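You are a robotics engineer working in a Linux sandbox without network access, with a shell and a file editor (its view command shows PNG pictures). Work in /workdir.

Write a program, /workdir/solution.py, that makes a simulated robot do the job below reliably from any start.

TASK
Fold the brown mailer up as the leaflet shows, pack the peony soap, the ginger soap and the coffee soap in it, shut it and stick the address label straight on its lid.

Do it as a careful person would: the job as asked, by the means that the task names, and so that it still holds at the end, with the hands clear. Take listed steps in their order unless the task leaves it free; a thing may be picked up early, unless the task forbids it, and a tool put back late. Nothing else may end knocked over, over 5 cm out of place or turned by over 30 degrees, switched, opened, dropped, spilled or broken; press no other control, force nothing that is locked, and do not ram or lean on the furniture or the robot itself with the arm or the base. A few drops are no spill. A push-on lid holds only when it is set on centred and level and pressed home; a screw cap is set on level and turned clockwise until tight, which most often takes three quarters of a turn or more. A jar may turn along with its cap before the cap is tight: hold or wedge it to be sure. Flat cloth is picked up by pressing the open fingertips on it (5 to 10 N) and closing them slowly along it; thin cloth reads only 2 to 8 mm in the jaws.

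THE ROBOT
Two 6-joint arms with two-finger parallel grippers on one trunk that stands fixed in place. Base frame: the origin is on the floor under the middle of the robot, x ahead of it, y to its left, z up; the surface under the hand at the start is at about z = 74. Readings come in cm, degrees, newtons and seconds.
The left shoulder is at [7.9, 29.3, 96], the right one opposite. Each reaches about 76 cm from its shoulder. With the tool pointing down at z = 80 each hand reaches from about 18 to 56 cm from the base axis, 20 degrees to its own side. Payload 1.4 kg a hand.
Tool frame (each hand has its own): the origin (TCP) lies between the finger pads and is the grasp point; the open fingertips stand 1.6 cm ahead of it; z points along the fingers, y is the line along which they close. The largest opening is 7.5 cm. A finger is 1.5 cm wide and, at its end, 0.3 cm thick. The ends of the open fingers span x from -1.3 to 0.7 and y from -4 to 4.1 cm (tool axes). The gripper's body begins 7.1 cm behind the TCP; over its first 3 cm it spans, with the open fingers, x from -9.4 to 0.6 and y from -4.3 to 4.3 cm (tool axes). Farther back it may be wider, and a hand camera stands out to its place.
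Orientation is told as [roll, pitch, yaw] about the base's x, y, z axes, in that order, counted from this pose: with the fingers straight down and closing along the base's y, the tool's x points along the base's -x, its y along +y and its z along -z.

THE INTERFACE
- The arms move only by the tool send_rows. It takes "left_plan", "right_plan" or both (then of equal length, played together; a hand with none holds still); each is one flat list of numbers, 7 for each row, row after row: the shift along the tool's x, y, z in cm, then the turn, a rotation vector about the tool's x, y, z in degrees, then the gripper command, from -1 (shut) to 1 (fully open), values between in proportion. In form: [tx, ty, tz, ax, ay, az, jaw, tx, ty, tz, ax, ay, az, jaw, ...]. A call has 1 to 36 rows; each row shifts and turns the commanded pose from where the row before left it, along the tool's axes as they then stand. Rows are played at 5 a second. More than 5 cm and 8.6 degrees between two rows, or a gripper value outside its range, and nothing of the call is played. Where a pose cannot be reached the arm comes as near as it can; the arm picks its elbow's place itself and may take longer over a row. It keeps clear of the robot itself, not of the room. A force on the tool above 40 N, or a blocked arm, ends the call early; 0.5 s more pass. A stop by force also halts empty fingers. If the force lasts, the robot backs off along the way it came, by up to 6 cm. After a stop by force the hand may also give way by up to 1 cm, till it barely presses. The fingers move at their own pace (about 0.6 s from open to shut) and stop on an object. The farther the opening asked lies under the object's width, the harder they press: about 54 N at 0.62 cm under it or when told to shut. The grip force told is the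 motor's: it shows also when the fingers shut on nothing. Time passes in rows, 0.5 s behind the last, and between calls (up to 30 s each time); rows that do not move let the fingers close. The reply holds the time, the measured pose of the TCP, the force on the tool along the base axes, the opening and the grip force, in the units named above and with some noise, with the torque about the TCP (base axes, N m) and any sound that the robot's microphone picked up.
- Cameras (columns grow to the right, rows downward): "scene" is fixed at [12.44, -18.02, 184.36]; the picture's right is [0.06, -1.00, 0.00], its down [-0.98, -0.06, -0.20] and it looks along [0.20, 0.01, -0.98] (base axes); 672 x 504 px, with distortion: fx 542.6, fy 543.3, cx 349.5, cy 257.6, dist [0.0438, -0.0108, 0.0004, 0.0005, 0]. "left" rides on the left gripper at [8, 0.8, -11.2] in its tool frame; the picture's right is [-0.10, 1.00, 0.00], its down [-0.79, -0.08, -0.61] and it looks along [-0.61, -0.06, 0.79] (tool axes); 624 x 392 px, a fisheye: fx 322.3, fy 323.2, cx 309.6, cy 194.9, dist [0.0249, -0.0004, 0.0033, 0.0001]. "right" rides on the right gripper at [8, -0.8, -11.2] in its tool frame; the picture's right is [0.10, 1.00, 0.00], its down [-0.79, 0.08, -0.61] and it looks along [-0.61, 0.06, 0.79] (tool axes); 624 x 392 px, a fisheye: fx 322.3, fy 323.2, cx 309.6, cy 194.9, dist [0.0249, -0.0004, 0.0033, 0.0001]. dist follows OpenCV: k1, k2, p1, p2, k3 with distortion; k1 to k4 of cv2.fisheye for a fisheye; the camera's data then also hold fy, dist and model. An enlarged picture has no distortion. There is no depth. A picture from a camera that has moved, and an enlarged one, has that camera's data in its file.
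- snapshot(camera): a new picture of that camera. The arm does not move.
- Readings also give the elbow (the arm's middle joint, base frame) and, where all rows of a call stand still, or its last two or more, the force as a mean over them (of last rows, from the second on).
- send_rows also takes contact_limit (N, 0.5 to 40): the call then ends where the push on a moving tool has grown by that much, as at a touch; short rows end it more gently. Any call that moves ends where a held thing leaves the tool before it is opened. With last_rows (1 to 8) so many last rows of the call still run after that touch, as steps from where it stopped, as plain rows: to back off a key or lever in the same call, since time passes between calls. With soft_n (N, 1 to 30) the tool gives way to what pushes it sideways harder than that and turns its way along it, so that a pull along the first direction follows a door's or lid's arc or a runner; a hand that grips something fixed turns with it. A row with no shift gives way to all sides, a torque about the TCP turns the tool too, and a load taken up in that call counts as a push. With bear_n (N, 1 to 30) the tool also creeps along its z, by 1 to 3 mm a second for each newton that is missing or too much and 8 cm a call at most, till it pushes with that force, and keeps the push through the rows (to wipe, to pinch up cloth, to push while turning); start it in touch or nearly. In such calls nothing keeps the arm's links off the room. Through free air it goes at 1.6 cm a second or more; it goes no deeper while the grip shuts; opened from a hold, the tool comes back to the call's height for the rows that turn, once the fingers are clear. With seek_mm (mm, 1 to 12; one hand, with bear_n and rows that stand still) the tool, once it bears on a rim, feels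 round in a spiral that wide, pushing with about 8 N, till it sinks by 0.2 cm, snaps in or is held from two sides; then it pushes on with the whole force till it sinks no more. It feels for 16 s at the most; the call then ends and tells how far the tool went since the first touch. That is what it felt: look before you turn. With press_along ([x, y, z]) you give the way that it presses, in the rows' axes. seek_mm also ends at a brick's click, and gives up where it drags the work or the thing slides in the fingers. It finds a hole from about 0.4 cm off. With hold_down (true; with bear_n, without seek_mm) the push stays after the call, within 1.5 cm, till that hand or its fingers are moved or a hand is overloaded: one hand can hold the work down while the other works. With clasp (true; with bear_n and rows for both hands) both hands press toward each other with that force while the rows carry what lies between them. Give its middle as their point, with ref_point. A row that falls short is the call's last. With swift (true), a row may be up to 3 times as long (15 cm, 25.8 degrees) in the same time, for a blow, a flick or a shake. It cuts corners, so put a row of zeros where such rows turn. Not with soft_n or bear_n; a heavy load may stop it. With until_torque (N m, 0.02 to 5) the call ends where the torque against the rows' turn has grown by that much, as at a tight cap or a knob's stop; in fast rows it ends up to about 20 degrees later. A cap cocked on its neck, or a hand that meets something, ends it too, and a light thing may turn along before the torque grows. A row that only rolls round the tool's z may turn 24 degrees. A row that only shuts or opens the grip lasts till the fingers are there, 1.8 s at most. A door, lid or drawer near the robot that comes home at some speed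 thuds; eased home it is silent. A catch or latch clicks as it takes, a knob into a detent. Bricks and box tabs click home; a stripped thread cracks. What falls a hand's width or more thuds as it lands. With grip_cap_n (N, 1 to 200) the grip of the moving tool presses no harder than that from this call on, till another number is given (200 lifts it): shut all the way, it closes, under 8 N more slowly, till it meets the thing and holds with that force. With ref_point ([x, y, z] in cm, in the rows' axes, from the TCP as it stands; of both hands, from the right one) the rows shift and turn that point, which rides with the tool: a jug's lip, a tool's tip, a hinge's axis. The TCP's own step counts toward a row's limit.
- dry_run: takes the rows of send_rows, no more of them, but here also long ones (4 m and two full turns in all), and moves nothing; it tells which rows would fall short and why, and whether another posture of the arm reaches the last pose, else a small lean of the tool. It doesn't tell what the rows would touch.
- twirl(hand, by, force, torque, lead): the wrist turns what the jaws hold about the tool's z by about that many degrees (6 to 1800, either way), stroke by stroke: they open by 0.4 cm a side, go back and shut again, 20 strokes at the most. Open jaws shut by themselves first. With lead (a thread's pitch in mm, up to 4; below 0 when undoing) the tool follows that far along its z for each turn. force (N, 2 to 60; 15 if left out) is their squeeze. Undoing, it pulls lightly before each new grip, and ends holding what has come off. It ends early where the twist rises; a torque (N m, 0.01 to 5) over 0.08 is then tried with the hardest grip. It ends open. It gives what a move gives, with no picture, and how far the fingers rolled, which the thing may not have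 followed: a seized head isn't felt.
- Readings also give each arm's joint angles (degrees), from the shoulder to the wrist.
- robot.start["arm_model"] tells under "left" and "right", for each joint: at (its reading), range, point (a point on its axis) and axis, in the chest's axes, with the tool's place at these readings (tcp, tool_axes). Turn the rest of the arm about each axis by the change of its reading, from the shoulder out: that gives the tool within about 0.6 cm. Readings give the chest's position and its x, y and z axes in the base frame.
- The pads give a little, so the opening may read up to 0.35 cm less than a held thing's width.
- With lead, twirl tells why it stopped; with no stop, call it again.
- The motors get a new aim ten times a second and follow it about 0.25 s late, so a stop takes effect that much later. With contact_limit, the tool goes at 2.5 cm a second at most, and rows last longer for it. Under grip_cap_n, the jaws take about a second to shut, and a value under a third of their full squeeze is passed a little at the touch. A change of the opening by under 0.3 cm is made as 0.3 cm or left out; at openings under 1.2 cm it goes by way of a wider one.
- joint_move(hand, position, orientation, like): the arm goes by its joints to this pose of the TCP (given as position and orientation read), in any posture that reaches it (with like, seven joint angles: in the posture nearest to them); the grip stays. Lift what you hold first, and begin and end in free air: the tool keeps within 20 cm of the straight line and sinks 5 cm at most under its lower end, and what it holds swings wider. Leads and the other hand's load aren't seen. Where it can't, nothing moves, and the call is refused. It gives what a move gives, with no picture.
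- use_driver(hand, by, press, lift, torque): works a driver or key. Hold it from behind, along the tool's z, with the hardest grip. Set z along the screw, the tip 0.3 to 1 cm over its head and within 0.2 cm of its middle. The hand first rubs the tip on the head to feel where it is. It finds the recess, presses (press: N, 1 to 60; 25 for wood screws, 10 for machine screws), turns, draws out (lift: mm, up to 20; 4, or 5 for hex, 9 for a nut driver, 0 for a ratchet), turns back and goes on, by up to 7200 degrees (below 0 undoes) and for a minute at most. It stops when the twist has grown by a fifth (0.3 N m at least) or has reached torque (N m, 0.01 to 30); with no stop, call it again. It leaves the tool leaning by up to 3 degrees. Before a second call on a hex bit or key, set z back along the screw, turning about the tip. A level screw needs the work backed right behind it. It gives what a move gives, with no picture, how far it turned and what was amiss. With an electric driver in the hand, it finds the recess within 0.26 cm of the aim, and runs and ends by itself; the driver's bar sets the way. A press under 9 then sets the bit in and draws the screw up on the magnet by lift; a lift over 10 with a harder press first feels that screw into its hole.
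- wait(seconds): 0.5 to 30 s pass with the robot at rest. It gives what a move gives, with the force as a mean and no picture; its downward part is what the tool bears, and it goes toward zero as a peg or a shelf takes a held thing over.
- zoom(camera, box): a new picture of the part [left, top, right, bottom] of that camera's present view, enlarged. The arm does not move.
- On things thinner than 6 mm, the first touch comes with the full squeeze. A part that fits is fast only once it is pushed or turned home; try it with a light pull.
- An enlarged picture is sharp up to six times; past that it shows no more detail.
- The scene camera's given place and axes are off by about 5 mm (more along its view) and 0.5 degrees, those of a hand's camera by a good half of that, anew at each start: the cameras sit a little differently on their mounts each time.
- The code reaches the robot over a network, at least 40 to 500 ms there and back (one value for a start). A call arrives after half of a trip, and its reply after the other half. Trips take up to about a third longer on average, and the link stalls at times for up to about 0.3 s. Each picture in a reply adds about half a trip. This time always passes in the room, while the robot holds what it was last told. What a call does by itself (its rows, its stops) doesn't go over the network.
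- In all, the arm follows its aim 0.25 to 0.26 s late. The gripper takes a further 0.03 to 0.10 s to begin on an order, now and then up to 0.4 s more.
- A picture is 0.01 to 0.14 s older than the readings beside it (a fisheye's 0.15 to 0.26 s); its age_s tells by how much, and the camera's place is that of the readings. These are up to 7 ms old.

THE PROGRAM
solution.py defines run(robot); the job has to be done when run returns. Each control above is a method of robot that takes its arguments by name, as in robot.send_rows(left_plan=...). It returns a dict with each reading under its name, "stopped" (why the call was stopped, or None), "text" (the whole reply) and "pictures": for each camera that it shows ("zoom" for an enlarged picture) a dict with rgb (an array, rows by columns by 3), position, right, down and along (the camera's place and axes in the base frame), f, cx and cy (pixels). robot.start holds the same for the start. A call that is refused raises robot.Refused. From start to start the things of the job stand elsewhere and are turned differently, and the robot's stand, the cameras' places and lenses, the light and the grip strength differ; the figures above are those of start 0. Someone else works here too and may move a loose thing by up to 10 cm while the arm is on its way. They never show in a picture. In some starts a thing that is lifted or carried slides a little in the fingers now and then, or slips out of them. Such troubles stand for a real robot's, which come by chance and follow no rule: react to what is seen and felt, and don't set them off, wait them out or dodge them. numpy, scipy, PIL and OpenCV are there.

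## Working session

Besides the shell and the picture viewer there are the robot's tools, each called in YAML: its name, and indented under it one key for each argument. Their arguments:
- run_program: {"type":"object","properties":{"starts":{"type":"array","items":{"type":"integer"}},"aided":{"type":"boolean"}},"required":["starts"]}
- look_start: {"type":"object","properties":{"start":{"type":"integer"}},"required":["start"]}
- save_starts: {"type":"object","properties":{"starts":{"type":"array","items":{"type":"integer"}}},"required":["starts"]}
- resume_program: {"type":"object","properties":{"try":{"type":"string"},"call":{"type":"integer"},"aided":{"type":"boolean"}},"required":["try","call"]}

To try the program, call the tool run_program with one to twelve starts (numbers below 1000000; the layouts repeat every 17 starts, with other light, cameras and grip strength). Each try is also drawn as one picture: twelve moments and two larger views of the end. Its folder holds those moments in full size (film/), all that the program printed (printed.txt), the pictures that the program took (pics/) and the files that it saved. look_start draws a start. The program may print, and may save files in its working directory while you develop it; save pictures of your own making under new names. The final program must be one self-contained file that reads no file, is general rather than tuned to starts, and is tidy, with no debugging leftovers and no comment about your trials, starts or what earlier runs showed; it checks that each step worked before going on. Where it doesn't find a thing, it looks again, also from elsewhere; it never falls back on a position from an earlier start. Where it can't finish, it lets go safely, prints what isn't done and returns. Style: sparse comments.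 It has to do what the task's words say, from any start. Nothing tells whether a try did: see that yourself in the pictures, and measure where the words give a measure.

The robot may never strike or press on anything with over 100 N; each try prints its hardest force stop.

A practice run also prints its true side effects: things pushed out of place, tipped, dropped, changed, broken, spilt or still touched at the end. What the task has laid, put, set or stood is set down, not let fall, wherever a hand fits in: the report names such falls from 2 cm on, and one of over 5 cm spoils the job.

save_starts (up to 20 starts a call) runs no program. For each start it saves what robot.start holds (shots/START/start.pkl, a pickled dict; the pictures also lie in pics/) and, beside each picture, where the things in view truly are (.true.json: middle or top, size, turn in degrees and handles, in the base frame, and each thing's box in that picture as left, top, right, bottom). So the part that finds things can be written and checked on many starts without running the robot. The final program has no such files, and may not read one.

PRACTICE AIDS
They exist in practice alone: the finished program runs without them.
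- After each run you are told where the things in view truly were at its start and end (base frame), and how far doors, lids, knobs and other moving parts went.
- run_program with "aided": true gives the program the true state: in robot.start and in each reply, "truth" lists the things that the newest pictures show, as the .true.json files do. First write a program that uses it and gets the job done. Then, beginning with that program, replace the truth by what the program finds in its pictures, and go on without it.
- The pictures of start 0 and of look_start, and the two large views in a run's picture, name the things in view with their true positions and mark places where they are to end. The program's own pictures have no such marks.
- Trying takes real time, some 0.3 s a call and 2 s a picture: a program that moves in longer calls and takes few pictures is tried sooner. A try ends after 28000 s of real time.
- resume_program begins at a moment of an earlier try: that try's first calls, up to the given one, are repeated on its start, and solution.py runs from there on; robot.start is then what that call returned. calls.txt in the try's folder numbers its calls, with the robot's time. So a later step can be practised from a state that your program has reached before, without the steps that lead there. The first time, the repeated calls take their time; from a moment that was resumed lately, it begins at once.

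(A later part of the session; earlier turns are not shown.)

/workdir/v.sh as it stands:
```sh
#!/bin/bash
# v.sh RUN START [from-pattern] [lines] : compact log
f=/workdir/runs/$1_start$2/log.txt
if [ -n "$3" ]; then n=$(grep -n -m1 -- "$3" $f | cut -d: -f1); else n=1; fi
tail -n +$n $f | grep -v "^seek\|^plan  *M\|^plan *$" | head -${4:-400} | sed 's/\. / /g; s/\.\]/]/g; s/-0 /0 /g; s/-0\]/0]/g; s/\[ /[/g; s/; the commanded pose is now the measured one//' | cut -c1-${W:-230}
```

run_program:
  starts: [2,5,12,14]
  aided: true

```text
start 2: the program ran to its end; ended at 1117 s after 447 calls; force stops 0; side effects: none; picture: runs/088_start2/film.png
truly, at the start (base frame, cm): brown mailer middle [51.0, 20.3, 74.1], turned 159.0 degrees; peony soap middle [29.4, 47.1, 75.0], turned 10.0 degrees; brown mailer inside top [50.9, 19.9, 74.3], turned 159.0 degrees; ginger soap middle [42.0, 44.5, 75.0], turned -93.0 degrees; coffee soap middle [52.7, 40.6, 75.0], turned 83.0 degrees; address label middle [38.8, -21.5, 81.6], turned -90.0 degrees; brown mailer right lid wing middle [32.9, 7.6, 74.1], turned to 0.0 degrees (shut 90.0, open 0.0); brown mailer right back ear middle [35.4, 16.6, 74.1], turned to 0.0 degrees (shut 90.0, open 0.0); brown mailer tuck flap middle [41.1, -5.0, 74.1], turned to -0.0 degrees (shut 90.0, open 0.0); brown mailer lid middle [44.3, 3.1, 74.1], turned to -0.0 degrees (shut 90.0, open 0.0); brown mailer right inner wall middle [30.8, 28.2, 74.1], turned to 0.0 degrees (shut 90.0, open 0.0); brown mailer right front ear middle [42.1, 33.6, 74.1], turned to -0.0 degrees (shut 90.0, open 0.0); brown mailer right wall top middle [34.3, 26.9, 74.1], turned to 0.0 degrees (shut 90.0, open 0.0); brown mailer right outer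 wall middle [37.7, 25.5, 74.1], turned to -0.0 degrees (shut 90.0, open 0.0); brown mailer back wall middle [47.6, 11.6, 74.1], turned to -0.0 degrees (shut 90.0, open 0.0); label feeder middle [44.1, -21.5, 77.7], turned -90.0 degrees
truly, at the end (base frame, cm): address label middle [35.4, 4.4, 80.9], turned -86.0 degrees; mould pipe middle [34.0, -45.0, 79.5], turned 0.0 degrees; foot bung middle [34.0, -35.5, 75.7], turned -90.0 degrees; mould pipe middle [43.5, -45.0, 79.5], turned 0.0 degrees; foot bung middle [43.5, -35.5, 75.7], turned -90.0 degrees; brown mailer left wall top middle [34.8, 15.9, 81.0], turned to 81.5 degrees (shut 90.0, open 0.0); label feeder middle [44.1, -21.5, 77.7], turned -90.0 degrees; brown mailer left outer wall middle [34.8, 16.3, 77.6], turned to 89.7 degrees (shut 90.0, open 0.0); brown mailer left inner wall middle [34.9, 15.6, 77.7], turned to 97.8 degrees (shut 90.0, open 0.0); mould pipe middle [53.0, -45.0, 79.5], turned 0.0 degrees; foot bung middle [53.0, -35.5, 75.7], turned -90.0 degrees; brown mailer lid middle [35.4, 5.4, 80.7], turned to 91.5 degrees (shut 90.0, open 0.0); brown mailer right wall top middle [35.8, -5.1, 81.0], turned to 87.7 degrees (shut 90.0, open 0.0); pull knob middle [31.5, -60.0, 75.1], turned 0.0 degrees; brown mailer front wall middle [29.4, 5.2, 77.5], turned to 89.5 degrees (shut 90.0, open 0.0); brown mailer right outer wall middle [35.8, -5.4, 77.6], turned to 89.6 degrees (shut 90.0, open 0.0)
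truly, parts that move: brown mailer right lid wing turns from 90 (shut) to 0 (open) degrees: 0 at the start, -1.5 to 172 on the way, 103.1 at the end; brown mailer right back ear turns from 90 (shut) to 0 (open) degrees: 0 at the start, 0 to 172 on the way, 89.5 at the end; brown mailer tuck flap turns from 90 (shut) to 0 (open) degrees: -0 at the start, -0.3 to 114.7 on the way, 88.1 at the end; brown mailer lid turns from 90 (shut) to 0 (open) degrees: -0 at the start, -1.5 to 91.5 on the way, 91.5 at the end; brown mailer right inner wall turns from 90 (shut) to 0 (open) degrees: 0 at the start, -0.1 to 125.3 on the way, 91.7 at the end; brown mailer right front ear turns from 90 (shut) to 0 (open) degrees: -0 at the start, -78.8 to 172 on the way, 89.6 at the end; brown mailer right wall top turns from 90 (shut) to 0 (open) degrees: 0 at the start, -0.5 to 90.1 on the way, 87.7 at the end; brown mailer right outer wall turns from 90 (shut) to 0 (open) degrees: -0 at the start, -0.1 to 90.4 on the way, 89.6 at the end
ALL DONE

start 5: the program ran to its end; ended at 770 s after 352 calls; force stops 0; side effects: none; picture: runs/088_start5/film.png
truly, at the start (base frame, cm): brown mailer middle [31.9, 12.1, 74.1], turned -100.0 degrees; peony soap middle [26.1, 45.3, 75.0], turned 140.0 degrees; brown mailer inside top [32.3, 12.1, 74.3], turned -100.0 degrees; ginger soap middle [38.4, 46.3, 75.0], turned -93.0 degrees; coffee soap middle [53.7, 38.0, 75.0], turned -147.0 degrees; address label middle [30.2, -21.9, 81.6], turned -96.0 degrees; brown mailer right outer wall middle [29.4, -1.9, 74.1], turned to -0.0 degrees (shut 90.0, open 0.0); brown mailer right front ear middle [20.6, 0.8, 74.1], turned to -0.0 degrees (shut 90.0, open 0.0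); brown mailer right wall top middle [28.7, -5.6, 74.1], turned to 0.0 degrees (shut 90.0, open 0.0); brown mailer right inner wall middle [28.1, -9.2, 74.1], turned to 0.0 degrees (shut 90.0, open 0.0); brown mailer right back ear middle [38.6, -2.4, 74.1], turned to 0.0 degrees (shut 90.0, open 0.0); brown mailer front wall middle [22.8, 13.8, 74.1], turned to 0.0 degrees (shut 90.0, open 0.0); brown mailer back wall middle [41.1, 10.5, 74.1], turned to -0.0 degrees (shut 90.0, open 0.0); brown mailer left inner wall middle [35.7, 33.4, 74.1], turned to 0.0 degrees (shut 90.0, open 0.0); brown mailer left wall top middle [35.1, 29.8, 74.1], turned to 0.0 degrees (shut 90.0, open 0.0); brown mailer right lid wing middle [47.9, -3.2, 74.1], turned to 0.0 degrees (shut 90.0, open 0.0)
truly, at the end (base frame, cm): brown mailer middle [34.9, 4.2, 74.1], turned -89.0 degrees; address label middle [35.9, 2.0, 81.0], turned -89.0 degrees; mould pipe middle [29.0, -45.0, 79.5], turned 0.0 degrees; mould pipe middle [38.5, -45.0, 79.5], turned 0.0 degrees; foot bung middle [29.0, -35.5, 75.7], turned -90.0 degrees; foot bung middle [38.5, -35.5, 75.7], turned -90.0 degrees; label feeder middle [35.5, -22.7, 77.7], turned -94.0 degrees; brown mailer left wall top middle [34.6, 14.8, 81.0], turned to 77.8 degrees (shut 90.0, open 0.0); mould pipe middle [48.0, -45.0, 79.5], turned 0.0 degrees; foot bung middle [48.0, -35.5, 75.7], turned -90.0 degrees; brown mailer left outer wall middle [34.6, 15.1, 77.6], turned to 89.7 degrees (shut 90.0, open 0.0); brown mailer left inner wall middle [34.6, 14.4, 77.7], turned to 101.4 degrees (shut 90.0, open 0.0); brown mailer right wall top middle [35.1, -6.3, 81.0], turned to 88.4 degrees (shut 90.0, open 0.0); brown mailer right outer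 wall middle [35.1, -6.6, 77.6], turned to 89.6 degrees (shut 90.0, open 0.0); brown mailer right front ear middle [31.8, -6.3, 77.4], turned to 89.5 degrees (shut 90.0, open 0.0); brown mailer lid middle [34.9, 4.2, 80.7], turned to 91.4 degrees (shut 90.0, open 0.0)
truly, parts that move: brown mailer right outer wall turns from 90 (shut) to 0 (open) degrees: -0 at the start, -0.1 to 90.4 on the way, 89.6 at the end; brown mailer right front ear turns from 90 (shut) to 0 (open) degrees: -0 at the start, -78.7 to 172 on the way, 89.5 at the end; brown mailer right wall top turns from 90 (shut) to 0 (open) degrees: 0 at the start, -0.5 to 90.2 on the way, 88.4 at the end; brown mailer right inner wall turns from 90 (shut) to 0 (open) degrees: 0 at the start, 0 to 128.7 on the way, 91 at the end; brown mailer right back ear turns from 90 (shut) to 0 (open) degrees: 0 at the start, 0 to 172 on the way, 89.5 at the end; brown mailer front wall turns from 90 (shut) to 0 (open) degrees: 0 at the start, 0 to 161.7 on the way, 89.4 at the end; brown mailer back wall turns from 90 (shut) to 0 (open) degrees: -0 at the start, -0.1 to 91.1 on the way, 90.9 at the end; brown mailer left inner wall turns from 90 (shut) to 0 (open) degrees: 0 at the start, 0 to 124.3 on the way, 101.4 at the end
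ALL DONE

start 12: the program ran to its end; ended at 962 s after 353 calls; force stops 0; side effects: none; picture: runs/088_start12/film.png
truly, at the start (base frame, cm): brown mailer middle [38.4, 1.1, 74.1], turned -108.0 degrees; peony soap middle [57.4, 18.6, 75.0], turned -162.0 degrees; brown mailer inside top [38.8, 1.0, 74.3], turned -108.0 degrees; ginger soap middle [27.5, 31.8, 75.0], turned -122.0 degrees; coffee soap middle [41.7, 30.3, 75.0], turned 89.0 degrees; address label middle [38.3, -39.4, 81.6], turned -68.0 degrees; brown mailer right front ear middle [25.6, -8.6, 74.1], turned to -0.0 degrees (shut 90.0, open 0.0); brown mailer left front ear middle [33.7, 16.4, 74.1], turned to -0.0 degrees (shut 90.0, open 0.0); brown mailer right outer wall middle [34.0, -12.5, 74.1], turned to -0.0 degrees (shut 90.0, open 0.0); brown mailer front wall middle [29.5, 3.9, 74.1], turned to 0.0 degrees (shut 90.0, open 0.0); brown mailer left wall top middle [43.9, 18.2, 74.1], turned to 0.0 degrees (shut 90.0, open 0.0); brown mailer left inner wall middle [45.0, 21.7, 74.1], turned to 0.0 degrees (shut 90.0, open 0.0); brown mailer left outer wall middle [42.7, 14.6, 74.1], turned to -0.0 degrees (shut 90.0, open 0.0); brown mailer right wall top middle [32.9, -16.0, 74.1], turned to 0.0 degrees (shut 90.0, open 0.0); brown mailer right inner wall middle [31.8, -19.5, 74.1], turned to 0.0 degrees (shut 90.0, open 0.0); brown mailer right back ear middle [43.1, -14.2, 74.1], turned to 0.0 degrees (shut 90.0, open 0.0)
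truly, at the end (base frame, cm): brown mailer middle [41.9, 5.9, 74.1], turned -94.0 degrees; peony soap middle [57.4, 18.6, 75.0], turned -162.0 degrees; brown mailer inside top [42.3, 5.9, 74.3], turned -94.0 degrees; ginger soap middle [30.4, 30.3, 75.0], turned 119.0 degrees; coffee soap middle [48.0, 32.5, 75.0], turned 2.0 degrees; address label middle [38.3, -39.4, 81.6], turned -68.0 degrees; label feeder middle [43.2, -37.3, 77.7], turned -68.0 degrees; brown mailer left lid wing middle [48.7, 17.6, 86.7], turned to 1.5 degrees (shut 90.0, open 0.0); brown mailer left wall top middle [42.6, 16.4, 81.0], turned to 82.8 degrees (shut 90.0, open 0.0); foot bung middle [29.0, -50.5, 75.7], turned -90.0 degrees; foot bung middle [38.5, -50.5, 75.7], turned -90.0 degrees; brown mailer left outer wall middle [42.6, 16.7, 77.6], turned to 89.6 degrees (shut 90.0, open 0.0); brown mailer left inner wall middle [42.6, 16.0, 77.7], turned to 96.6 degrees (shut 90.0, open 0.0); foot bung middle [48.0, -50.5, 75.7], turned -90.0 degrees; mould pipe middle [29.0, -60.0, 79.5], turned 0.0 degrees; mould pipe middle [38.5, -60.0, 79.5], turned 0.0 degrees
truly, parts that move: brown mailer right front ear turns from 90 (shut) to 0 (open) degrees: -0 at the start, -78.1 to 172 on the way, 89.5 at the end; brown mailer left front ear turns from 90 (shut) to 0 (open) degrees: -0 at the start, -78.1 to 172 on the way, 89.5 at the end; brown mailer right outer wall turns from 90 (shut) to 0 (open) degrees: -0 at the start, -0.1 to 90.4 on the way, 89.6 at the end; brown mailer front wall turns from 90 (shut) to 0 (open) degrees: 0 at the start, 0 to 161.5 on the way, 89.3 at the end; brown mailer left wall top turns from 90 (shut) to 0 (open) degrees: 0 at the start, -0.7 to 85.4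 on the way, 82.8 at the end; brown mailer left inner wall turns from 90 (shut) to 0 (open) degrees: 0 at the start, 0 to 121.8 on the way, 96.6 at the end; brown mailer left outer wall turns from 90 (shut) to 0 (open) degrees: -0 at the start, -0.1 to 91 on the way, 89.6 at the end; brown mailer right wall top turns from 90 (shut) to 0 (open) degrees: 0 at the start, -1.4 to 90.1 on the way, 90 at the end
<run_path>.Failed: no room could be made for the work

start 14: the program ran to its end; ended at 287 s after 115 calls; force stops 0; side effects: none; picture: runs/088_start14/film.png
truly, at the start (base frame, cm): brown mailer middle [46.9, 9.3, 74.1], turned -67.0 degrees; peony soap middle [70.5, 37.5, 75.0], turned 160.0 degrees; brown mailer inside top [47.3, 9.5, 74.3], turned -67.0 degrees; ginger soap middle [57.1, 38.4, 75.0], turned 2.0 degrees; coffee soap middle [46.6, 37.9, 75.0], turned -8.0 degrees; address label middle [43.8, -19.2, 81.6], turned -123.0 degrees; brown mailer left inner wall middle [38.3, 29.2, 74.1], turned to 0.0 degrees (shut 90.0, open 0.0); brown mailer left front ear middle [33.3, 17.7, 74.1], turned to -0.0 degrees (shut 90.0, open 0.0); brown mailer left wall top middle [39.7, 25.8, 74.1], turned to 0.0 degrees (shut 90.0, open 0.0); brown mailer front wall middle [38.4, 5.6, 74.1], turned to 0.0 degrees (shut 90.0, open 0.0); brown mailer left outer wall middle [41.2, 22.4, 74.1], turned to -0.0 degrees (shut 90.0, open 0.0); brown mailer right front ear middle [43.7, -6.4, 74.1], turned to -0.0 degrees (shut 90.0, open 0.0); brown mailer left back ear middle [50.1, 25.0, 74.1], turned to 0.0 degrees (shut 90.0, open 0.0); brown mailer right outer wall middle [52.6, -3.7, 74.1], turned to -0.0 degrees (shut 90.0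, open 0.0); label feeder middle [48.3, -22.1, 77.7], turned -123.0 degrees; brown mailer right wall top middle [54.1, -7.2, 74.1], turned to 0.0 degrees (shut 90.0, open 0.0)
truly, at the end (base frame, cm): brown mailer middle [46.9, 9.3, 74.1], turned -67.0 degrees; peony soap middle [70.5, 37.5, 75.0], turned 160.0 degrees; brown mailer inside top [47.3, 9.5, 74.3], turned -67.0 degrees; ginger soap middle [57.1, 38.4, 75.0], turned 2.0 degrees; coffee soap middle [46.6, 37.9, 75.0], turned -8.0 degrees; address label middle [43.8, -19.2, 81.6], turned -123.0 degrees; brown mailer left inner wall middle [38.3, 29.2, 74.1], turned to 0.0 degrees (shut 90.0, open 0.0); brown mailer left wall top middle [39.7, 25.8, 74.1], turned to 0.0 degrees (shut 90.0, open 0.0); foot bung middle [44.0, -40.5, 75.7], turned -90.0 degrees; brown mailer left back ear middle [50.1, 25.0, 74.1], turned to 0.0 degrees (shut 90.0, open 0.0); brown mailer left outer wall middle [41.2, 22.4, 74.1], turned to -0.0 degrees (shut 90.0, open 0.0); mould pipe middle [44.0, -50.0, 79.5], turned 0.0 degrees; label feeder middle [48.3, -22.1, 77.7], turned -123.0 degrees; brown mailer left lid wing middle [59.0, 27.9, 74.1], turned to 0.0 degrees (shut 90.0, open 0.0); brown mailer left front ear middle [33.3, 17.7, 74.1], turned to -0.0 degrees (shut 90.0, open 0.0); foot bung middle [53.5, -40.5, 75.7], turned -90.0 degrees
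truly, parts that move: brown mailer left inner wall turns from 90 (shut) to 0 (open) degrees: 0 at the start, 0 to 0 on the way, 0 at the end; brown mailer left front ear turns from 90 (shut) to 0 (open) degrees: -0 at the start, -0 to -0 on the way, -0 at the end; brown mailer left wall top turns from 90 (shut) to 0 (open) degrees: 0 at the start, 0 to 0 on the way, 0 at the end; brown mailer front wall turns from 90 (shut) to 0 (open) degrees: 0 at the start, 0 to 0 on the way, 0 at the end; brown mailer left outer wall turns from 90 (shut) to 0 (open) degrees: -0 at the start, -0 to -0 on the way, -0 at the end; brown mailer right front ear turns from 90 (shut) to 0 (open) degrees: -0 at the start, -0 to -0 on the way, -0 at the end; brown mailer left back ear turns from 90 (shut) to 0 (open) degrees: 0 at the start, 0 to 0 on the way, 0 at the end; brown mailer right outer wall turns from 90 (shut) to 0 (open) degrees: -0 at the start, -0 to -0 on the way, -0 at the end
<run_path>.Failed: no room could be made for the work
```

```bash
cd /workdir; echo "14:"; W=150 ./v.sh 088 14 "" 14; echo "12:"; W=170 ./v.sh 088 12 "" 24; W=170 ./v.sh 088 12 "right side did not" 60 | tail -42 | head -32
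```

```text
14:
  look10 0.85 [46.4  9.3 23.7] [0.5 0  -0.7] 
found [46.43  9.32 23.71] {'peony': array([69.9,  37.5, 160.8]), 'ginger': array([56.7, 38.3,  2 ]), 'coffee': array([46.1,  37.6, 172.8])} [43.58 -18
== call 10 t10 survey
peony (0, 41, 180, 13, 22) [3.38 -0.76 2.4 ] 0.47 M[0.4 -0.2] -1  
peony (0, 41, 180, 13, 22) [3.42 -0.84 2.4 ] 0.47 M[0.4 -0.2] -1  
peony (0, 41, 180, 13, 22) [3.42 -0.84 2.4 ] 0.46 M[0.4 -0.2] -1  
peony (0, 41, 180, 13, 22) [3.46 -0.84 2.4 ] 0.48 M[0.4 -0.2] -1  
Traceback (most recent call last):
  File "solution.py", line 2766, in run
    work(job,tasks)
    ~~~~^^^^^^^^^^^
  File "solution.py", line 2605, in work
    make_room(job, todo)
    ~~~~~~~~~^^^^^^^^^^^
12:
  look10 0.91 [37.6   1  -17.7] [0.8  0.1 -0.3] 
found [37.56   0.98 -17.71] {'peony': array([56.5, 18.5, 16.4]), 'ginger': array([26.7, 31.3, 59.6]), 'coffee': array([41., 30., 88])} [37.4  -39.38  22.2 ] 19.5 37.5
== call 19 t30 survey
plan [[39.0, -2.0, 0.0], [39.0, 0.0, -5.0], [40.5, 10.0, 5.0]] M[0.8 0.4] 0  
coffee (0, 15, 0, 0, 0) [-0.28 -0.26 -6.6 ] 0.53 M[0.8 0.4] 0  
soap l[-5.8 28.5 0.8] e[-0.1 0.2 0.1][0 0 0] x[0 0 -2] w4.6 g29 M[0.8 0.4] 0  
laid [47.5 32 0 ] 14 l[-0.2 32.6 0.8] e[-0.2 0 0.4][0 0 0] x[1 1 -4] w4.6 g28 M[0.8 0.4] 0  
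plan [[39.0, -2.0, 0.0], [39.0, 0.0, -5.0], [40.5, 10.0, 5.0]] M[0.8 0.4] 0  
ginger (0, 4, 0, 0, 0) [-0.5 -0.18 -1.2 ] 0.78 M[0.8 0.4] 0  
soap l[-20.1 25.3 0.8] e[-0.1 0 0 ][0 0 0] x[0 0 -1] w4.5 g29 M[0.8 0.4] 0  
laid [29.5 30 -60 ] 14 l[-16.7 24.9 0.8] e[-0.2 -0.3 0.3][0 0 -1] x[1 1 -4] w4.5 g29 M[0.8 0.4] 0  
plan [[39.0, -2.0, 0.0], [39.0, 0.0, -5.0], [40.5, 10.0, 5.0]] M[0.8 0.4] 0  
  look39 0.91 [37.5   1  -17.7] [0.9  0.1 -0.3] 
slid l[-1.7 13 0.3] e[-0.4 -0.2 0.1][-1 0 0] x[-1 -1 -5] w0.0 g39 r[4.8 14.2 0.1] e[0 0.1 -0.1][0 0 0] x[2 0 -4] w0.0 g38 M[1.8 0.1] 8  
  look45 0.94 [38.3  0.4 -9.5] [0.9  0.1 -0.5] 
plan [[39.0, -2.0, 0.0], [39.0, 0.0, -5.0], [40.5, 10.0, 5.0]] M[0.9 0.2] 0  
  look48 0.90 [38.3  0.4 -9.6] [0.9  0.1 -0.4] 
slid l[-0.7 13.7 0.3] e[-0.3 0 0 ][0 0 0] x[-2 -2 -5] w0.0 g40 r[1.8 14.6 0.1] e[0 0.3 -0.2][1 0 0] x[2 0 -4] w0.0 g40 M[1.4 -0.1] 3  
  look54 0.93 [38.8 0  -6.2] [0.9 0.1 0.2] 
  look57 0.96 [38.8 0  -6.3] [0.9 0.1 0.3] 
  look60 0.96 [38.8 0  -6.3] [0.9 0.1 0.3] 
  look63 0.97 [38.8 0  -6.3] [0.9 0.1 0.3] 
  look66 0.95 [38.8 0  -6.3] [0.9 0.1 0.3] 
== call 66 t147 calibrated
  !! 259 |stopped in row 5 (right hand): the held thing left the tool
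roll r[2.2 9.4 2 ] e[-0.2 -0.6 0 ][-1 0 0] x[2 1 -6] w1.1 g4 M[1 0.2] 1 ri122 rt54 
felt r[2.2 9.6 2 ] e[-0.2 -0.5 0.3][-1 0 -1] x[4 0 -8] w0.8 g41 M[1 0.2] 1 rt58 
  !! 262 |heard: click, click |stopped in row 11 (right hand): the arm was blocked
press r[2.5 10.2 2 ] e[0.2 0 0.2][0 0 0] x[0 0 0] w0.9 g4 M[1.3 -0.5] 1 rbe90 rfe90 ri99 rt81 
      tab 10.15 0.63 [89.7, 81.0, 99.3]
release r[2.5 10 1.8] e[0 0.1 0.1][0 -1 0] x[1 0 -6] w1.3 M[1.3 -0.5] 1 ri89 rt90 
      tab 10.03 0.52 [89.6, 90.1, 89.3]
  look272 0.70 [40.6  9.9  4.8] [0.8 0.2 0.2] lt90/83 li90/96
== call 272 t639 ok
plan [[39.0, -2.0, 0.0]] M[0.8 0.1] 0  
plan [[39.0, -2.0, 0.0]] M[0.9 -3.4] -8  
plan [[39.0, -2.0, 0.0]] M[0.9 -3.8] -9  
plan [[39.0, -2.0, 0.0]] M[0.9 -3.8] -9  
plan [[39.0, -2.0, 0.0]] M[0.9 -3.8] -9  
plan [[39.0, -2.0, 0.0]] M[0.9 -3.8] -9  
plan [[39.0, -2.0, 0.0]] M[0.9 -3.8] -9  
plan [[39.0, -2.0, 0.0]] M[0.9 -3.8] -9  
plan [[39.0, -2.0, 0.0]] M[0.9 -3.8] -9  
plan [[39.0, -2.0, 0.0]] M[0.9 -3.8] -9  
plan [[39.0, -2.0, 0.0]] M[1 -3.9] -9  
plan [[39.0, -2.0, 0.0]] M[1 -3.9] -9  
plan [[39.0, -2.0, 0.0]] M[1 -3.9] -9  
plan [[39.0, -2.0, 0.0]] M[1 -3.9] -9  
plan [[39.0, -2.0, 0.0]] M[1 -3.9] -9  
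plan [[39.0, -2.0, 0.0]] M[1 -3.9] -9  
plan [[39.0, -2.0, 0.0]] M[1 -3.9] -9  
plan [[39.0, -2.0, 0.0]] M[1 -3.9] -9  
plan [[39.0, -2.0, 0.0]] M[1 -3.9] -9  
plan [[39.0, -2.0, 0.0]] M[0.9 -4 ] -9  
Traceback (most recent call last):
  File "solution.py", line 2766, in run
```

```bash
cd /workdir && for s in 2 5 12; do echo "--- $s"; grep -h "^press \|^felt\|  tab\|^release.*click\|!!.*click\|^label\|^darker\|^in fing\|^stuck\|NOT DONE\|^pinched" runs/088_start$s/log.txt | sed 's/\. / /g; s/\.\]/]/g; s/-0 /0 /g; s/-0\]/0]/g; s/\[ /[/g; s/; the commanded pose is now the measured one//' | cut -c1-170 | head -22; done
```

```text
--- 2
felt l[2.4 9.7 1.9] e[0 -0.4 0.2][0 0 -1] x[6 0 -11] w0.8 g57 M[0.7 -0.3] -1 lt58 rbe88 
press l[1.7 10.3 1.1] e[-0.7 0.3 -0.6][1 1 0] x[6 -1 -27] w1.1 g14 M[0.9 0.2] 0 li109 lt69 
      tab 9.94 0.77 [90.4, 68.9, 109.3]
      tab 9.94 0.77 [89.9, 69.6, 108.6]
press l[1.7 10.2 1.1] e[-0.7 0.3 -0.6][1 1 0] x[7 -1 -29] w1.1 g3 M[0.9 0.2] 0  
      tab 9.94 0.77 [90.4, 68.9, 109.3]
      tab 9.94 0.77 [89.8, 69.7, 108.5]
press l[1.7 10.4 1 ] e[-0.7 0.4 -0.7][1 1 0] x[5 -1 -27] w0.9 g7 M[0.9 0.2] 0 li98 lt82 |heard: click, click
      tab 10.14 0.62 [89.9, 81.8, 98.5]
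      tab 10.15 0.55 [89.6, 88.0, 92.4]
felt r[2.3 9.5 2 ] e[-0.2 -0.6 0.3][-1 0 -1] x[2 0 -6] w0.8 g45 M[0 0.1] 1 rt57 
press r[2.6 10.1 2.1] e[0.3 0.1 0.3][0 -1 1] x[0 -1 -1] w1.0 M[0.3 -0.5] 0 ri111 rt68 
      tab 10.06 0.77 [90.3, 68.4, 110.8]
      tab 9.50 0.84 [89.7, 66.5, 107.6]
press r[2.6 10 2.2] e[0.2 -0.2 0.5][0 -1 0] x[0 0 -1] w1.1 M[0.4 -0.5] 0 ri111 
      tab 9.98 0.78 [90.3, 67.7, 110.8]
      tab 9.58 0.80 [89.9, 69.1, 105.9]
  !! 293 |heard: click, click |stopped in row 12 (right hand): the arm was blocked
press r[2.6 10.1 2 ] e[0.2 0 0.3][0 0 0] x[0 0 -1] w1.0 M[0.4 -0.5] 0 ri95 rt85 
      tab 10.14 0.58 [89.6, 85.4, 94.9]
      tab 10.03 0.53 [89.9, 89.5, 89.9]
label ('left', 22) [-0.1 0.26 0.3 -0.55 0.44 0.17] 1.00 M[0.5 -0.3] 1  
--- 5
felt l[2.6 9.9 2.2] e[0.1 -0.2 0.5][1 -1 -2] x[8 0 -13] w0.8 g53 M[1.4 0.2] -4 li122 lt57 
press l[1.3 10.1 0.8] e[-1.1 0.1 -0.9][0 2 0] x[4 0 -25] w0.9 g2 M[1.5 0.5] -2 lbe90 li105 lt76 
      tab 10.15 0.70 [89.8, 75.5, 104.7]
release l[2.1 9.8 1.6] e[-0.3 0 -0.1][0 1 0] x[4 0 -8] w1.3 M[1.5 0.5] -2 li96 lt84 |heard: click, click
      tab 10.04 0.60 [89.6, 83.7, 95.7]
felt r[2.4 9.7 3 ] e[0 -0.4 1.3][0 -1 -1] x[3 -1 -8] w0.8 g49 M[0.8 0.4] 1 ri123 rt57 
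  !! 206 |heard: click, click |stopped in row 12 (right hand): the arm was blocked
press r[2.5 10.1 2 ] e[0.1 -0.1 0.3][0 0 0] x[0 0 0] w1.0 M[0.9 -0.1] 0 ri94 rt86 
      tab 10.12 0.57 [89.6, 86.4, 93.7]
      tab 10.03 0.53 [89.8, 89.6, 89.8]
label ('left', 2) [-0.52 0.48 0.25 -0.55 0.58 -0.47] 0.91 M[0.6 0.1] -1  
label ('left', 2) [0 0.12 0.07 0.23 -0.04 0.32] 1.00 M[0.6 0.1] -1  
pinched l[-7.6 -22.8 8 ] e[-0.6 -0.1 0.3][0 1 -1] x[1 -1 -1] w0.0 g53 M[0.6 0.1] -1  
darker 2.01 M[0.6 0.1] -1  
in fingers 5.6 0.83 {'name': 'address label', 'centre': [36.3, 1.9, 87.8], 'size': [9.0, 6.0, 0.0], 'yaw': -83.0, 'tilt': 32, 'foot_top_z': [85.4, 90.2]} M[0.8 0.3] -1  
stuck [1.15 -2.18 -0.32] 1.00 M[0.7 0.1] 0  
--- 12
felt l[2.3 9.9 2.1] e[-0.1 -0.2 0.4][0 0 -1] x[4 0 -7] w0.8 g51 M[1.7 0 ] -3 lt58 
press l[1.5 9.9 0.9] e[-1 -0.1 -0.8][1 2 -1] x[2 1 -21] w1.1 g19 M[2 0.3] -2 li108 lt69 
      tab 9.83 0.77 [90.4, 68.9, 108.3]
      tab 9.84 0.77 [89.8, 69.8, 107.5]
press l[1.3 9.7 0.8] e[-1.1 -0.3 -0.9][1 2 -1] x[4 0 -24] w1.1 g6 M[2 0.3] -2  
      tab 9.89 0.77 [90.4, 68.9, 108.9]
      tab 9.90 0.77 [89.8, 69.8, 108.0]
press l[1.4 10 0.8] e[-1 0 -0.9][1 2 -1] x[3 1 -23] w1.0 g7 M[2 0.3] -2 li110 
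      tab 10.01 0.77 [90.3, 68.7, 110.1]
      tab 10.01 0.77 [89.9, 69.4, 109.4]
  !! 228 |left hand out of reach, approached as far as the arm can: row 10 (row 10: the arm would meet the robot's body; short by 0.4 cm and 1.0 degrees) |heard: click, c
press l[1.4 10.2 0.7] e[-1 0.1 -1 ][1 2 0] x[5 1 -26] w1.0 M[2 0.3] -2 li96 lt84 
      tab 10.14 0.60 [89.6, 83.8, 96.5]
      tab 10.04 0.58 [89.6, 85.4, 94.0]
felt r[2.2 9.6 2 ] e[-0.2 -0.5 0.3][-1 0 -1] x[4 0 -8] w0.8 g41 M[1 0.2] 1 rt58 
  !! 262 |heard: click, click |stopped in row 11 (right hand): the arm was blocked
press r[2.5 10.2 2 ] e[0.2 0 0.2][0 0 0] x[0 0 0] w0.9 g4 M[1.3 -0.5] 1 rbe90 rfe90 ri99 rt81 
      tab 10.15 0.63 [89.7, 81.0, 99.3]
      tab 10.03 0.52 [89.6, 90.1, 89.3]
```

```bash
cd /workdir && wc -l src/*.py
```

```text
   142 src/a_geom.py
    55 src/b_camera.py
   334 src/c_robot.py
   144 src/d_mailer.py
   296 src/e_track.py
   137 src/f_find.py
    59 src/g_room.py
   231 src/h_job.py
   179 src/i_move.py
   238 src/j_soap.py
   393 src/k_fold.py
   201 src/l_shut.py
   150 src/m_label.py
    72 src/y_main.py
  2631 total
```

```bash
cd /workdir && cat src/j_soap.py
```

```text
SLOTS = {"peony": 5.0, "ginger": 0.0, "coffee": -5.0}
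PACKING = [(0, 30), (0.8, 36), (-1.2, 22), (-1.8, 17), (1.5, 42)]
SKEWS = [(0, 0)] + [(a * roll, b * yaw) for roll, yaw in ((10, 14), (13, 22)) for a in (1, -1) for b in (1, -1)]
GATE = vec(-1, 28, 9)


def on_soap(grasp, opening=6.8, up=0.0, back=0.0):
    """The step that has a soap's width between the fingers, in the soap's own frame."""
    offset, lean, turn, roll, yaw = grasp
    R = rot(EZ, turn + yaw) @ rot(EX, roll) @ tilted(0, lean, 0)
    return backed(touch((offset * cos(turn), 0, max(0.75, 0.4 + 3.4 * sin(abs(roll))) + up), R, opening), back)


def soap_ease(job, kind, grasp, where):
    """How much there is to spare in taking or leaving a soap at each of some spots."""
    blocks = [soap_block(spot) for other, spot in job.soaps.items() if other != kind]
    keys = [("left", step) for step in (on_soap(grasp), on_soap(grasp, 6.8, 2.5, 4), on_soap(grasp, 5, 8))]
    return job.ease(keys, where, blocks + box_blocks(job.place) * bool(job.locked))


def best_grasp(job, kind, grasps):
    """The plainest of some grasps that goes well for a soap where it lies, and how well."""
    eases = [soap_ease(job, kind, grasp, job.soaps[kind][None])[0] - 0.3 * abs(grasp[3]) for grasp in grasps]
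    return grasps[np.argmax(eases)], max(eases)


def packing_grasps():
    return [(offset, lean, turn, 0, 0) for offset, lean in PACKING for turn in (0, 180)]


def round_the_lid(job, step):
    """The way between the gate beside the box and a step over the table, for a hand that must pass the upright lid."""
    high = lifted(step, EZ * max(0, 10.5 - step.T[2, 3]))
    return [lifted(high, EY * max(0, GATE[1] - high.T[1, 3])), high]


def go_left(job, step):
    """Takes the left hand to a step given in the base frame."""
    goal = job.local("left", step)
    if job.locked:
        here = Step(job.at("left"), OPEN)
        near = norm(here.T[:2, 3] - goal.T[:2, 3]) < 6 and gap(here.T, goal.T)[1] < 30
        job.move({"left": ([] if near else round_the_lid(job, here)[::-1] + round_the_lid(job, goal)) + [goal]}, rest=3)
    else:
        job.travel({"left": goal}, 7.5)


def search_soap(job, kind):
    """Looks for a soap all over the table. Returns whether it was found."""
    job.soaps.pop(kind, None)
    job.rest("right")
    for step in SURVEY[1:] + SURVEY[:1]:
        go_left(job, lifted(step, EY * max(0, 28 - job.local("left", step).T[1, 3]) * bool(job.locked)))
        sight_soaps(job, [job.picture("left")], [other for other in SOAPS if other not in job.packed])
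        if kind in job.soaps:
            return True
    return False


def take_soap(job, kind, grasp):
    """Picks a soap up. Returns False if it is to be tried anew."""
    spot = job.soaps[kind]
    go_left(job, on_soap(grasp, OPEN, 2.5, 5).placed(on_table(*spot)))
    view = job.picture("left")
    found = find_soaps(view, view.without(job.place, job.angles), spots_round(spot, 13.2, 1.2, 90, 15))
    if kind not in found:
        if not search_soap(job, kind):
            raise Failed(f"the {kind} soap was not found")
        return False
    change = found[kind][1] - spot
    change[2] = wrap(change[2], 180)
    job.soaps[kind] = spot = spot + change
    S(job, f'{kind} {grasp} {change} {found[kind][0]:.2f}', [])
    if norm(change[:2]) > 2.5 or abs(change[2]) > 15:
        return False
    frame = on_table(*spot)
    job.arms.move({"left": on_soap(grasp, up=2.2)}, frame, speed=10, rest=1)
    job.arms.settle("left")
    job.arms.move({"left": [on_soap(grasp, up=z) for z in (1.4, 0.8, 0.4, 0.15, 0)]}, frame, rest=1)
    job.arms.grip({"left": 0}, grip_cap_n=30)
    S(job, 'soap', ['left'])
    if holds_soap(job):
        return True
    job.arms.move({"left": [on_soap(grasp, OPEN)] * 3 + [on_soap(grasp, OPEN, 6)]}, frame, speed=10, grip_cap_n=200)
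    return False


def holds_soap(job):
    return 3.9 < job.arms["left"].width < 5.9


def storage(job, kind, grasp, busy):
    """The best spot to lay a soap at, away from busy points and easy to pack from, and how good it is."""
    room = job.room
    where = spots((room.front + 4, 66, 2), (14, room.left - 3, 2), (-60, 60, 15)) + (0, 0, grasp[2])
    rim = laid_at(where, np.vstack([*border(SOAP, 0, 1), EZ]))
    taken = np.vstack([busy, apply(job.place, edge_points(job.angles))])
    spare = np.min([spatial.KDTree(taken[:, :2]).query(rim[..., :2])[0].min(axis=1) - 1, room.inset(rim).min(axis=1) + 0.5,
                    room.clearance(rim, [soap_block(spot) for other, spot in job.soaps.items() if other != kind])], axis=0)
    where, spare = where[spare >= min(0.3, spare.max())], spare[spare >= min(0.3, spare.max())]
    score = np.minimum(5 * spare, soap_ease(job, kind, grasp, where))
    score = np.minimum(score, np.max([soap_ease(job, kind, g, where) for g in packing_grasps()], axis=0))
    best = np.argmax(score - 0.06 * norm(where[:, :2] - job.soaps[kind][:2]) - 0.02 * np.abs(wrap(where[:, 2], 180)))
    return where[best], score[best]


def move_soap(job, kind, *choices):
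    """Lays a soap where it is clear of the first set of busy points that leaves it a place. Returns whether there is one."""
    grasps = [(0, lean, turn, *skew) for skew in SKEWS for lean in (15, 28, 4, 41, -8) for turn in (0, 180)]
    grasp = best_grasp(job, kind, grasps)[0]
    for busy in choices:
        spot, score = storage(job, kind, grasp, busy)
        if score > 2.5:
            break
    else:
        return False
    job.rest("right")
    if not take_soap(job, kind, grasp):
        return True
    up = 8.5 if max(job.angles.values()) > 8 else 3
    job.arms.move({"left": [on_soap(grasp, 0, up).placed(on_table(*s)) for s in (job.soaps[kind], spot)]}, speed=14, rest=1)
    job.arms.move({"left": [on_soap(grasp, 0, z) for z in (1.2, 0.6, 0.2, -0.1, -0.3)]}, on_table(*spot), speed=9, rest=1)
    kept = holds_soap(job)
    S(job, f'laid {spot} {score:.0f}', ['left'])
    job.arms.move({"left": [on_soap(grasp)] * 3 + [on_soap(grasp, up=6)]}, on_table(*spot), speed=12, grip_cap_n=200)
    job.soaps[kind] = spot
    job.shifts.append(kind)
    if not kept and not search_soap(job, kind):
        raise Failed(f"the {kind} soap slipped and was not found")
    return True


def busy_points(job, tasks, places, route):
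    """Low points of the mailer and the hands in the work to come."""
    points = [laid_at(route, edge_points(job.angles)[::2]).reshape(-1, 3)]
    if job.locked:
        points.append(laid_at(route, apply(astride_side(2, 3).T, hand_points("left", 3))).reshape(-1, 3))
    for task, spot in zip(tasks, places):
        points.append(laid_at(spot, edge_points(task.shape)))
        for hand, step in task.keys(task.way(job, spot)):
            points.append(laid_at(spot, apply(step.mirrored(SIDE[hand]).T, hand_points(hand, step.opening))))
    points = np.vstack(points)
    return points[points[:, 2] < TABLE + SOAP[2] + 1]


def make_room(job, tasks):
    """Moves soaps and the mailer till the first of the tasks can be done."""
    for _ in range(20):
        places, moving = plan(job, tasks)
        route = route_to(job, places[0]) if moving else places[:1]
        now, ahead = (busy_points(job, tasks[:n], places, route) for n in (1, len(tasks)))
        flat = max(job.angles.values()) < 8
        S(job, f'plan {np.unique(places, axis=0).round(1).tolist() if moving else ""}', [])
        for kind in sorted(job.soaps, key=lambda kind: -job.soaps[kind][0]):
            near, later = (soap_block(job.soaps[kind]).distance(busy).min(initial=9) for busy in (now, ahead))
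            awkward = (flat or tasks[0].soap == kind) and best_grasp(job, kind, packing_grasps())[1] < 4
            if near < 1.0 and job.shifts.count(kind) < 4 and move_soap(job, kind, ahead, now):
                break
            if (awkward or flat and later < 0.5) and job.shifts.count(kind) < 2 and move_soap(job, kind, ahead):
                break
        else:
            if not moving:
                return
            (clasp_box if job.shut else carry_box if job.locked else slide_blank)(job, route)
    raise Failed("no room could be made for the work")


def slot_filled(job, view, kind):
    """Whether a picture shows a soap's paper band, paler than the card, at its place in the box."""
    rgb = cv2.GaussianBlur(view.camera.rgb.astype(np.float32), (0, 0), 1.5) + 15
    band = spots((-0.7, 2.3, 0.3), (-1.8, 1.8, 0.3), (2.3, 2.3, 1)) + SLOTS[kind] * EY
    wall = spots((HALF_X, HALF_X, 1), (-8, 8, 1), (3, 6, 1))
    band, wall = (view.values(np.log(rgb[..., 0] / rgb[..., 2]), apply(job.place, points)) for points in (band, wall))
    return np.mean(band < np.nanmedian(wall) - 0.25) > 0.3


def in_slot(kind, grasp, opening=0.0, up=0.0, aside=0.0):
    """The step that has a soap at its place in the box; the outer ones go in tilted, to keep the finger off the wall."""
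    y = SLOTS[kind]
    tilt = 10 * np.sign(y)
    frame = pose((0.8, y - aside * (y <= 0), CARD + SOAP[1] / 2 * sin(abs(tilt)) + up), rot(EX, tilt))
    return on_soap((*grasp[:2], 0, 0, 0), opening).placed(frame)


def set_in(job, kind, grasp):
    """Lowers the held soap beside its neighbour and closes the gap, so that the wings will pass the row."""
    for aside in (0.8, 1.5):
        job.move({"left": [in_slot(kind, grasp, 0, up, aside) for up in (5, 2.6)]}, speed=8, rest=1)
        job.arms.settle("left")
        way = ((1.6, aside), (0.9, aside), (0.5, aside), (0.3, 0.3), (0, 0), (-0.3, 0))
        job.move({"left": [in_slot(kind, grasp, 0, *point) for point in way]}, speed=5, rest=1)
        S(job, 'slot', ['left'])
        if job.at("left")[2, 3] < in_slot(kind, grasp, up=0.6).T[2, 3] or not holds_soap(job):
            break


BOX = {"front": 90, "back": 90, **{h + part: 90 for h in HANDS for part in (" outer", " top", " inner", " front ear", " back ear")}}


class Pack(Task):
    shape, tries = BOX, 7

    def __init__(self, kind):
        self.soap, self.trouble = kind, f"the {kind} soap is not packed"

    def keys(self, way):
        return [("left", in_slot(self.soap, grasp, 5.3, up)) for grasp in PACKING[:3] for up in (0, 8)]

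    def done(self, job):
        return self.soap in job.packed

    def attempt(self, job, way):
        kind = self.soap
        job.travel({"right": lifted(OVERSEE, 5 * EY)})
        grasps = [g for g in packing_grasps() if job.margin("left", [in_slot(kind, g, 0, up) for up in (0, 8)]) > 3]
        grasp = best_grasp(job, kind, grasps or packing_grasps())[0]
        if not take_soap(job, kind, grasp):
            return
        over = in_slot(kind, grasp, 0, 8.1, 0.8)
        gate = lifted(in_slot("ginger", grasp), GATE - EZ)
        job.move({"left": round_the_lid(job, Step(job.at("left"), 0))[::-1] + [gate, over]}, speed=16, rest=2)
        job.track.may_have_moved(0.3, 1)
        job.look("right")
        if holds_soap(job):
            set_in(job, kind, grasp)
        kept = holds_soap(job)
        free = lifted(job.step("left"), -0.25 * (SLOTS[kind] <= 0) * EY, 5.3)
        job.move({"left": [free] * 3 + [lifted(free, 2.2 * EZ), lifted(over, EZ, 5.3)]}, speed=10, grip_cap_n=200)
        job.travel({"left": touch((-2, 2, 11), tilted(0, 26, 0), OPEN)})
        job.look("left")
        S(job, f'filled {slot_filled(job, job.views[0], kind)}', [])
        if slot_filled(job, job.views[0], kind) or not search_soap(job, kind) and kept:
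            job.packed.append(kind)
            job.soaps.pop(kind, None)
        elif kind not in job.soaps:
            raise Failed(f"the {kind} soap slipped and was not found")
```

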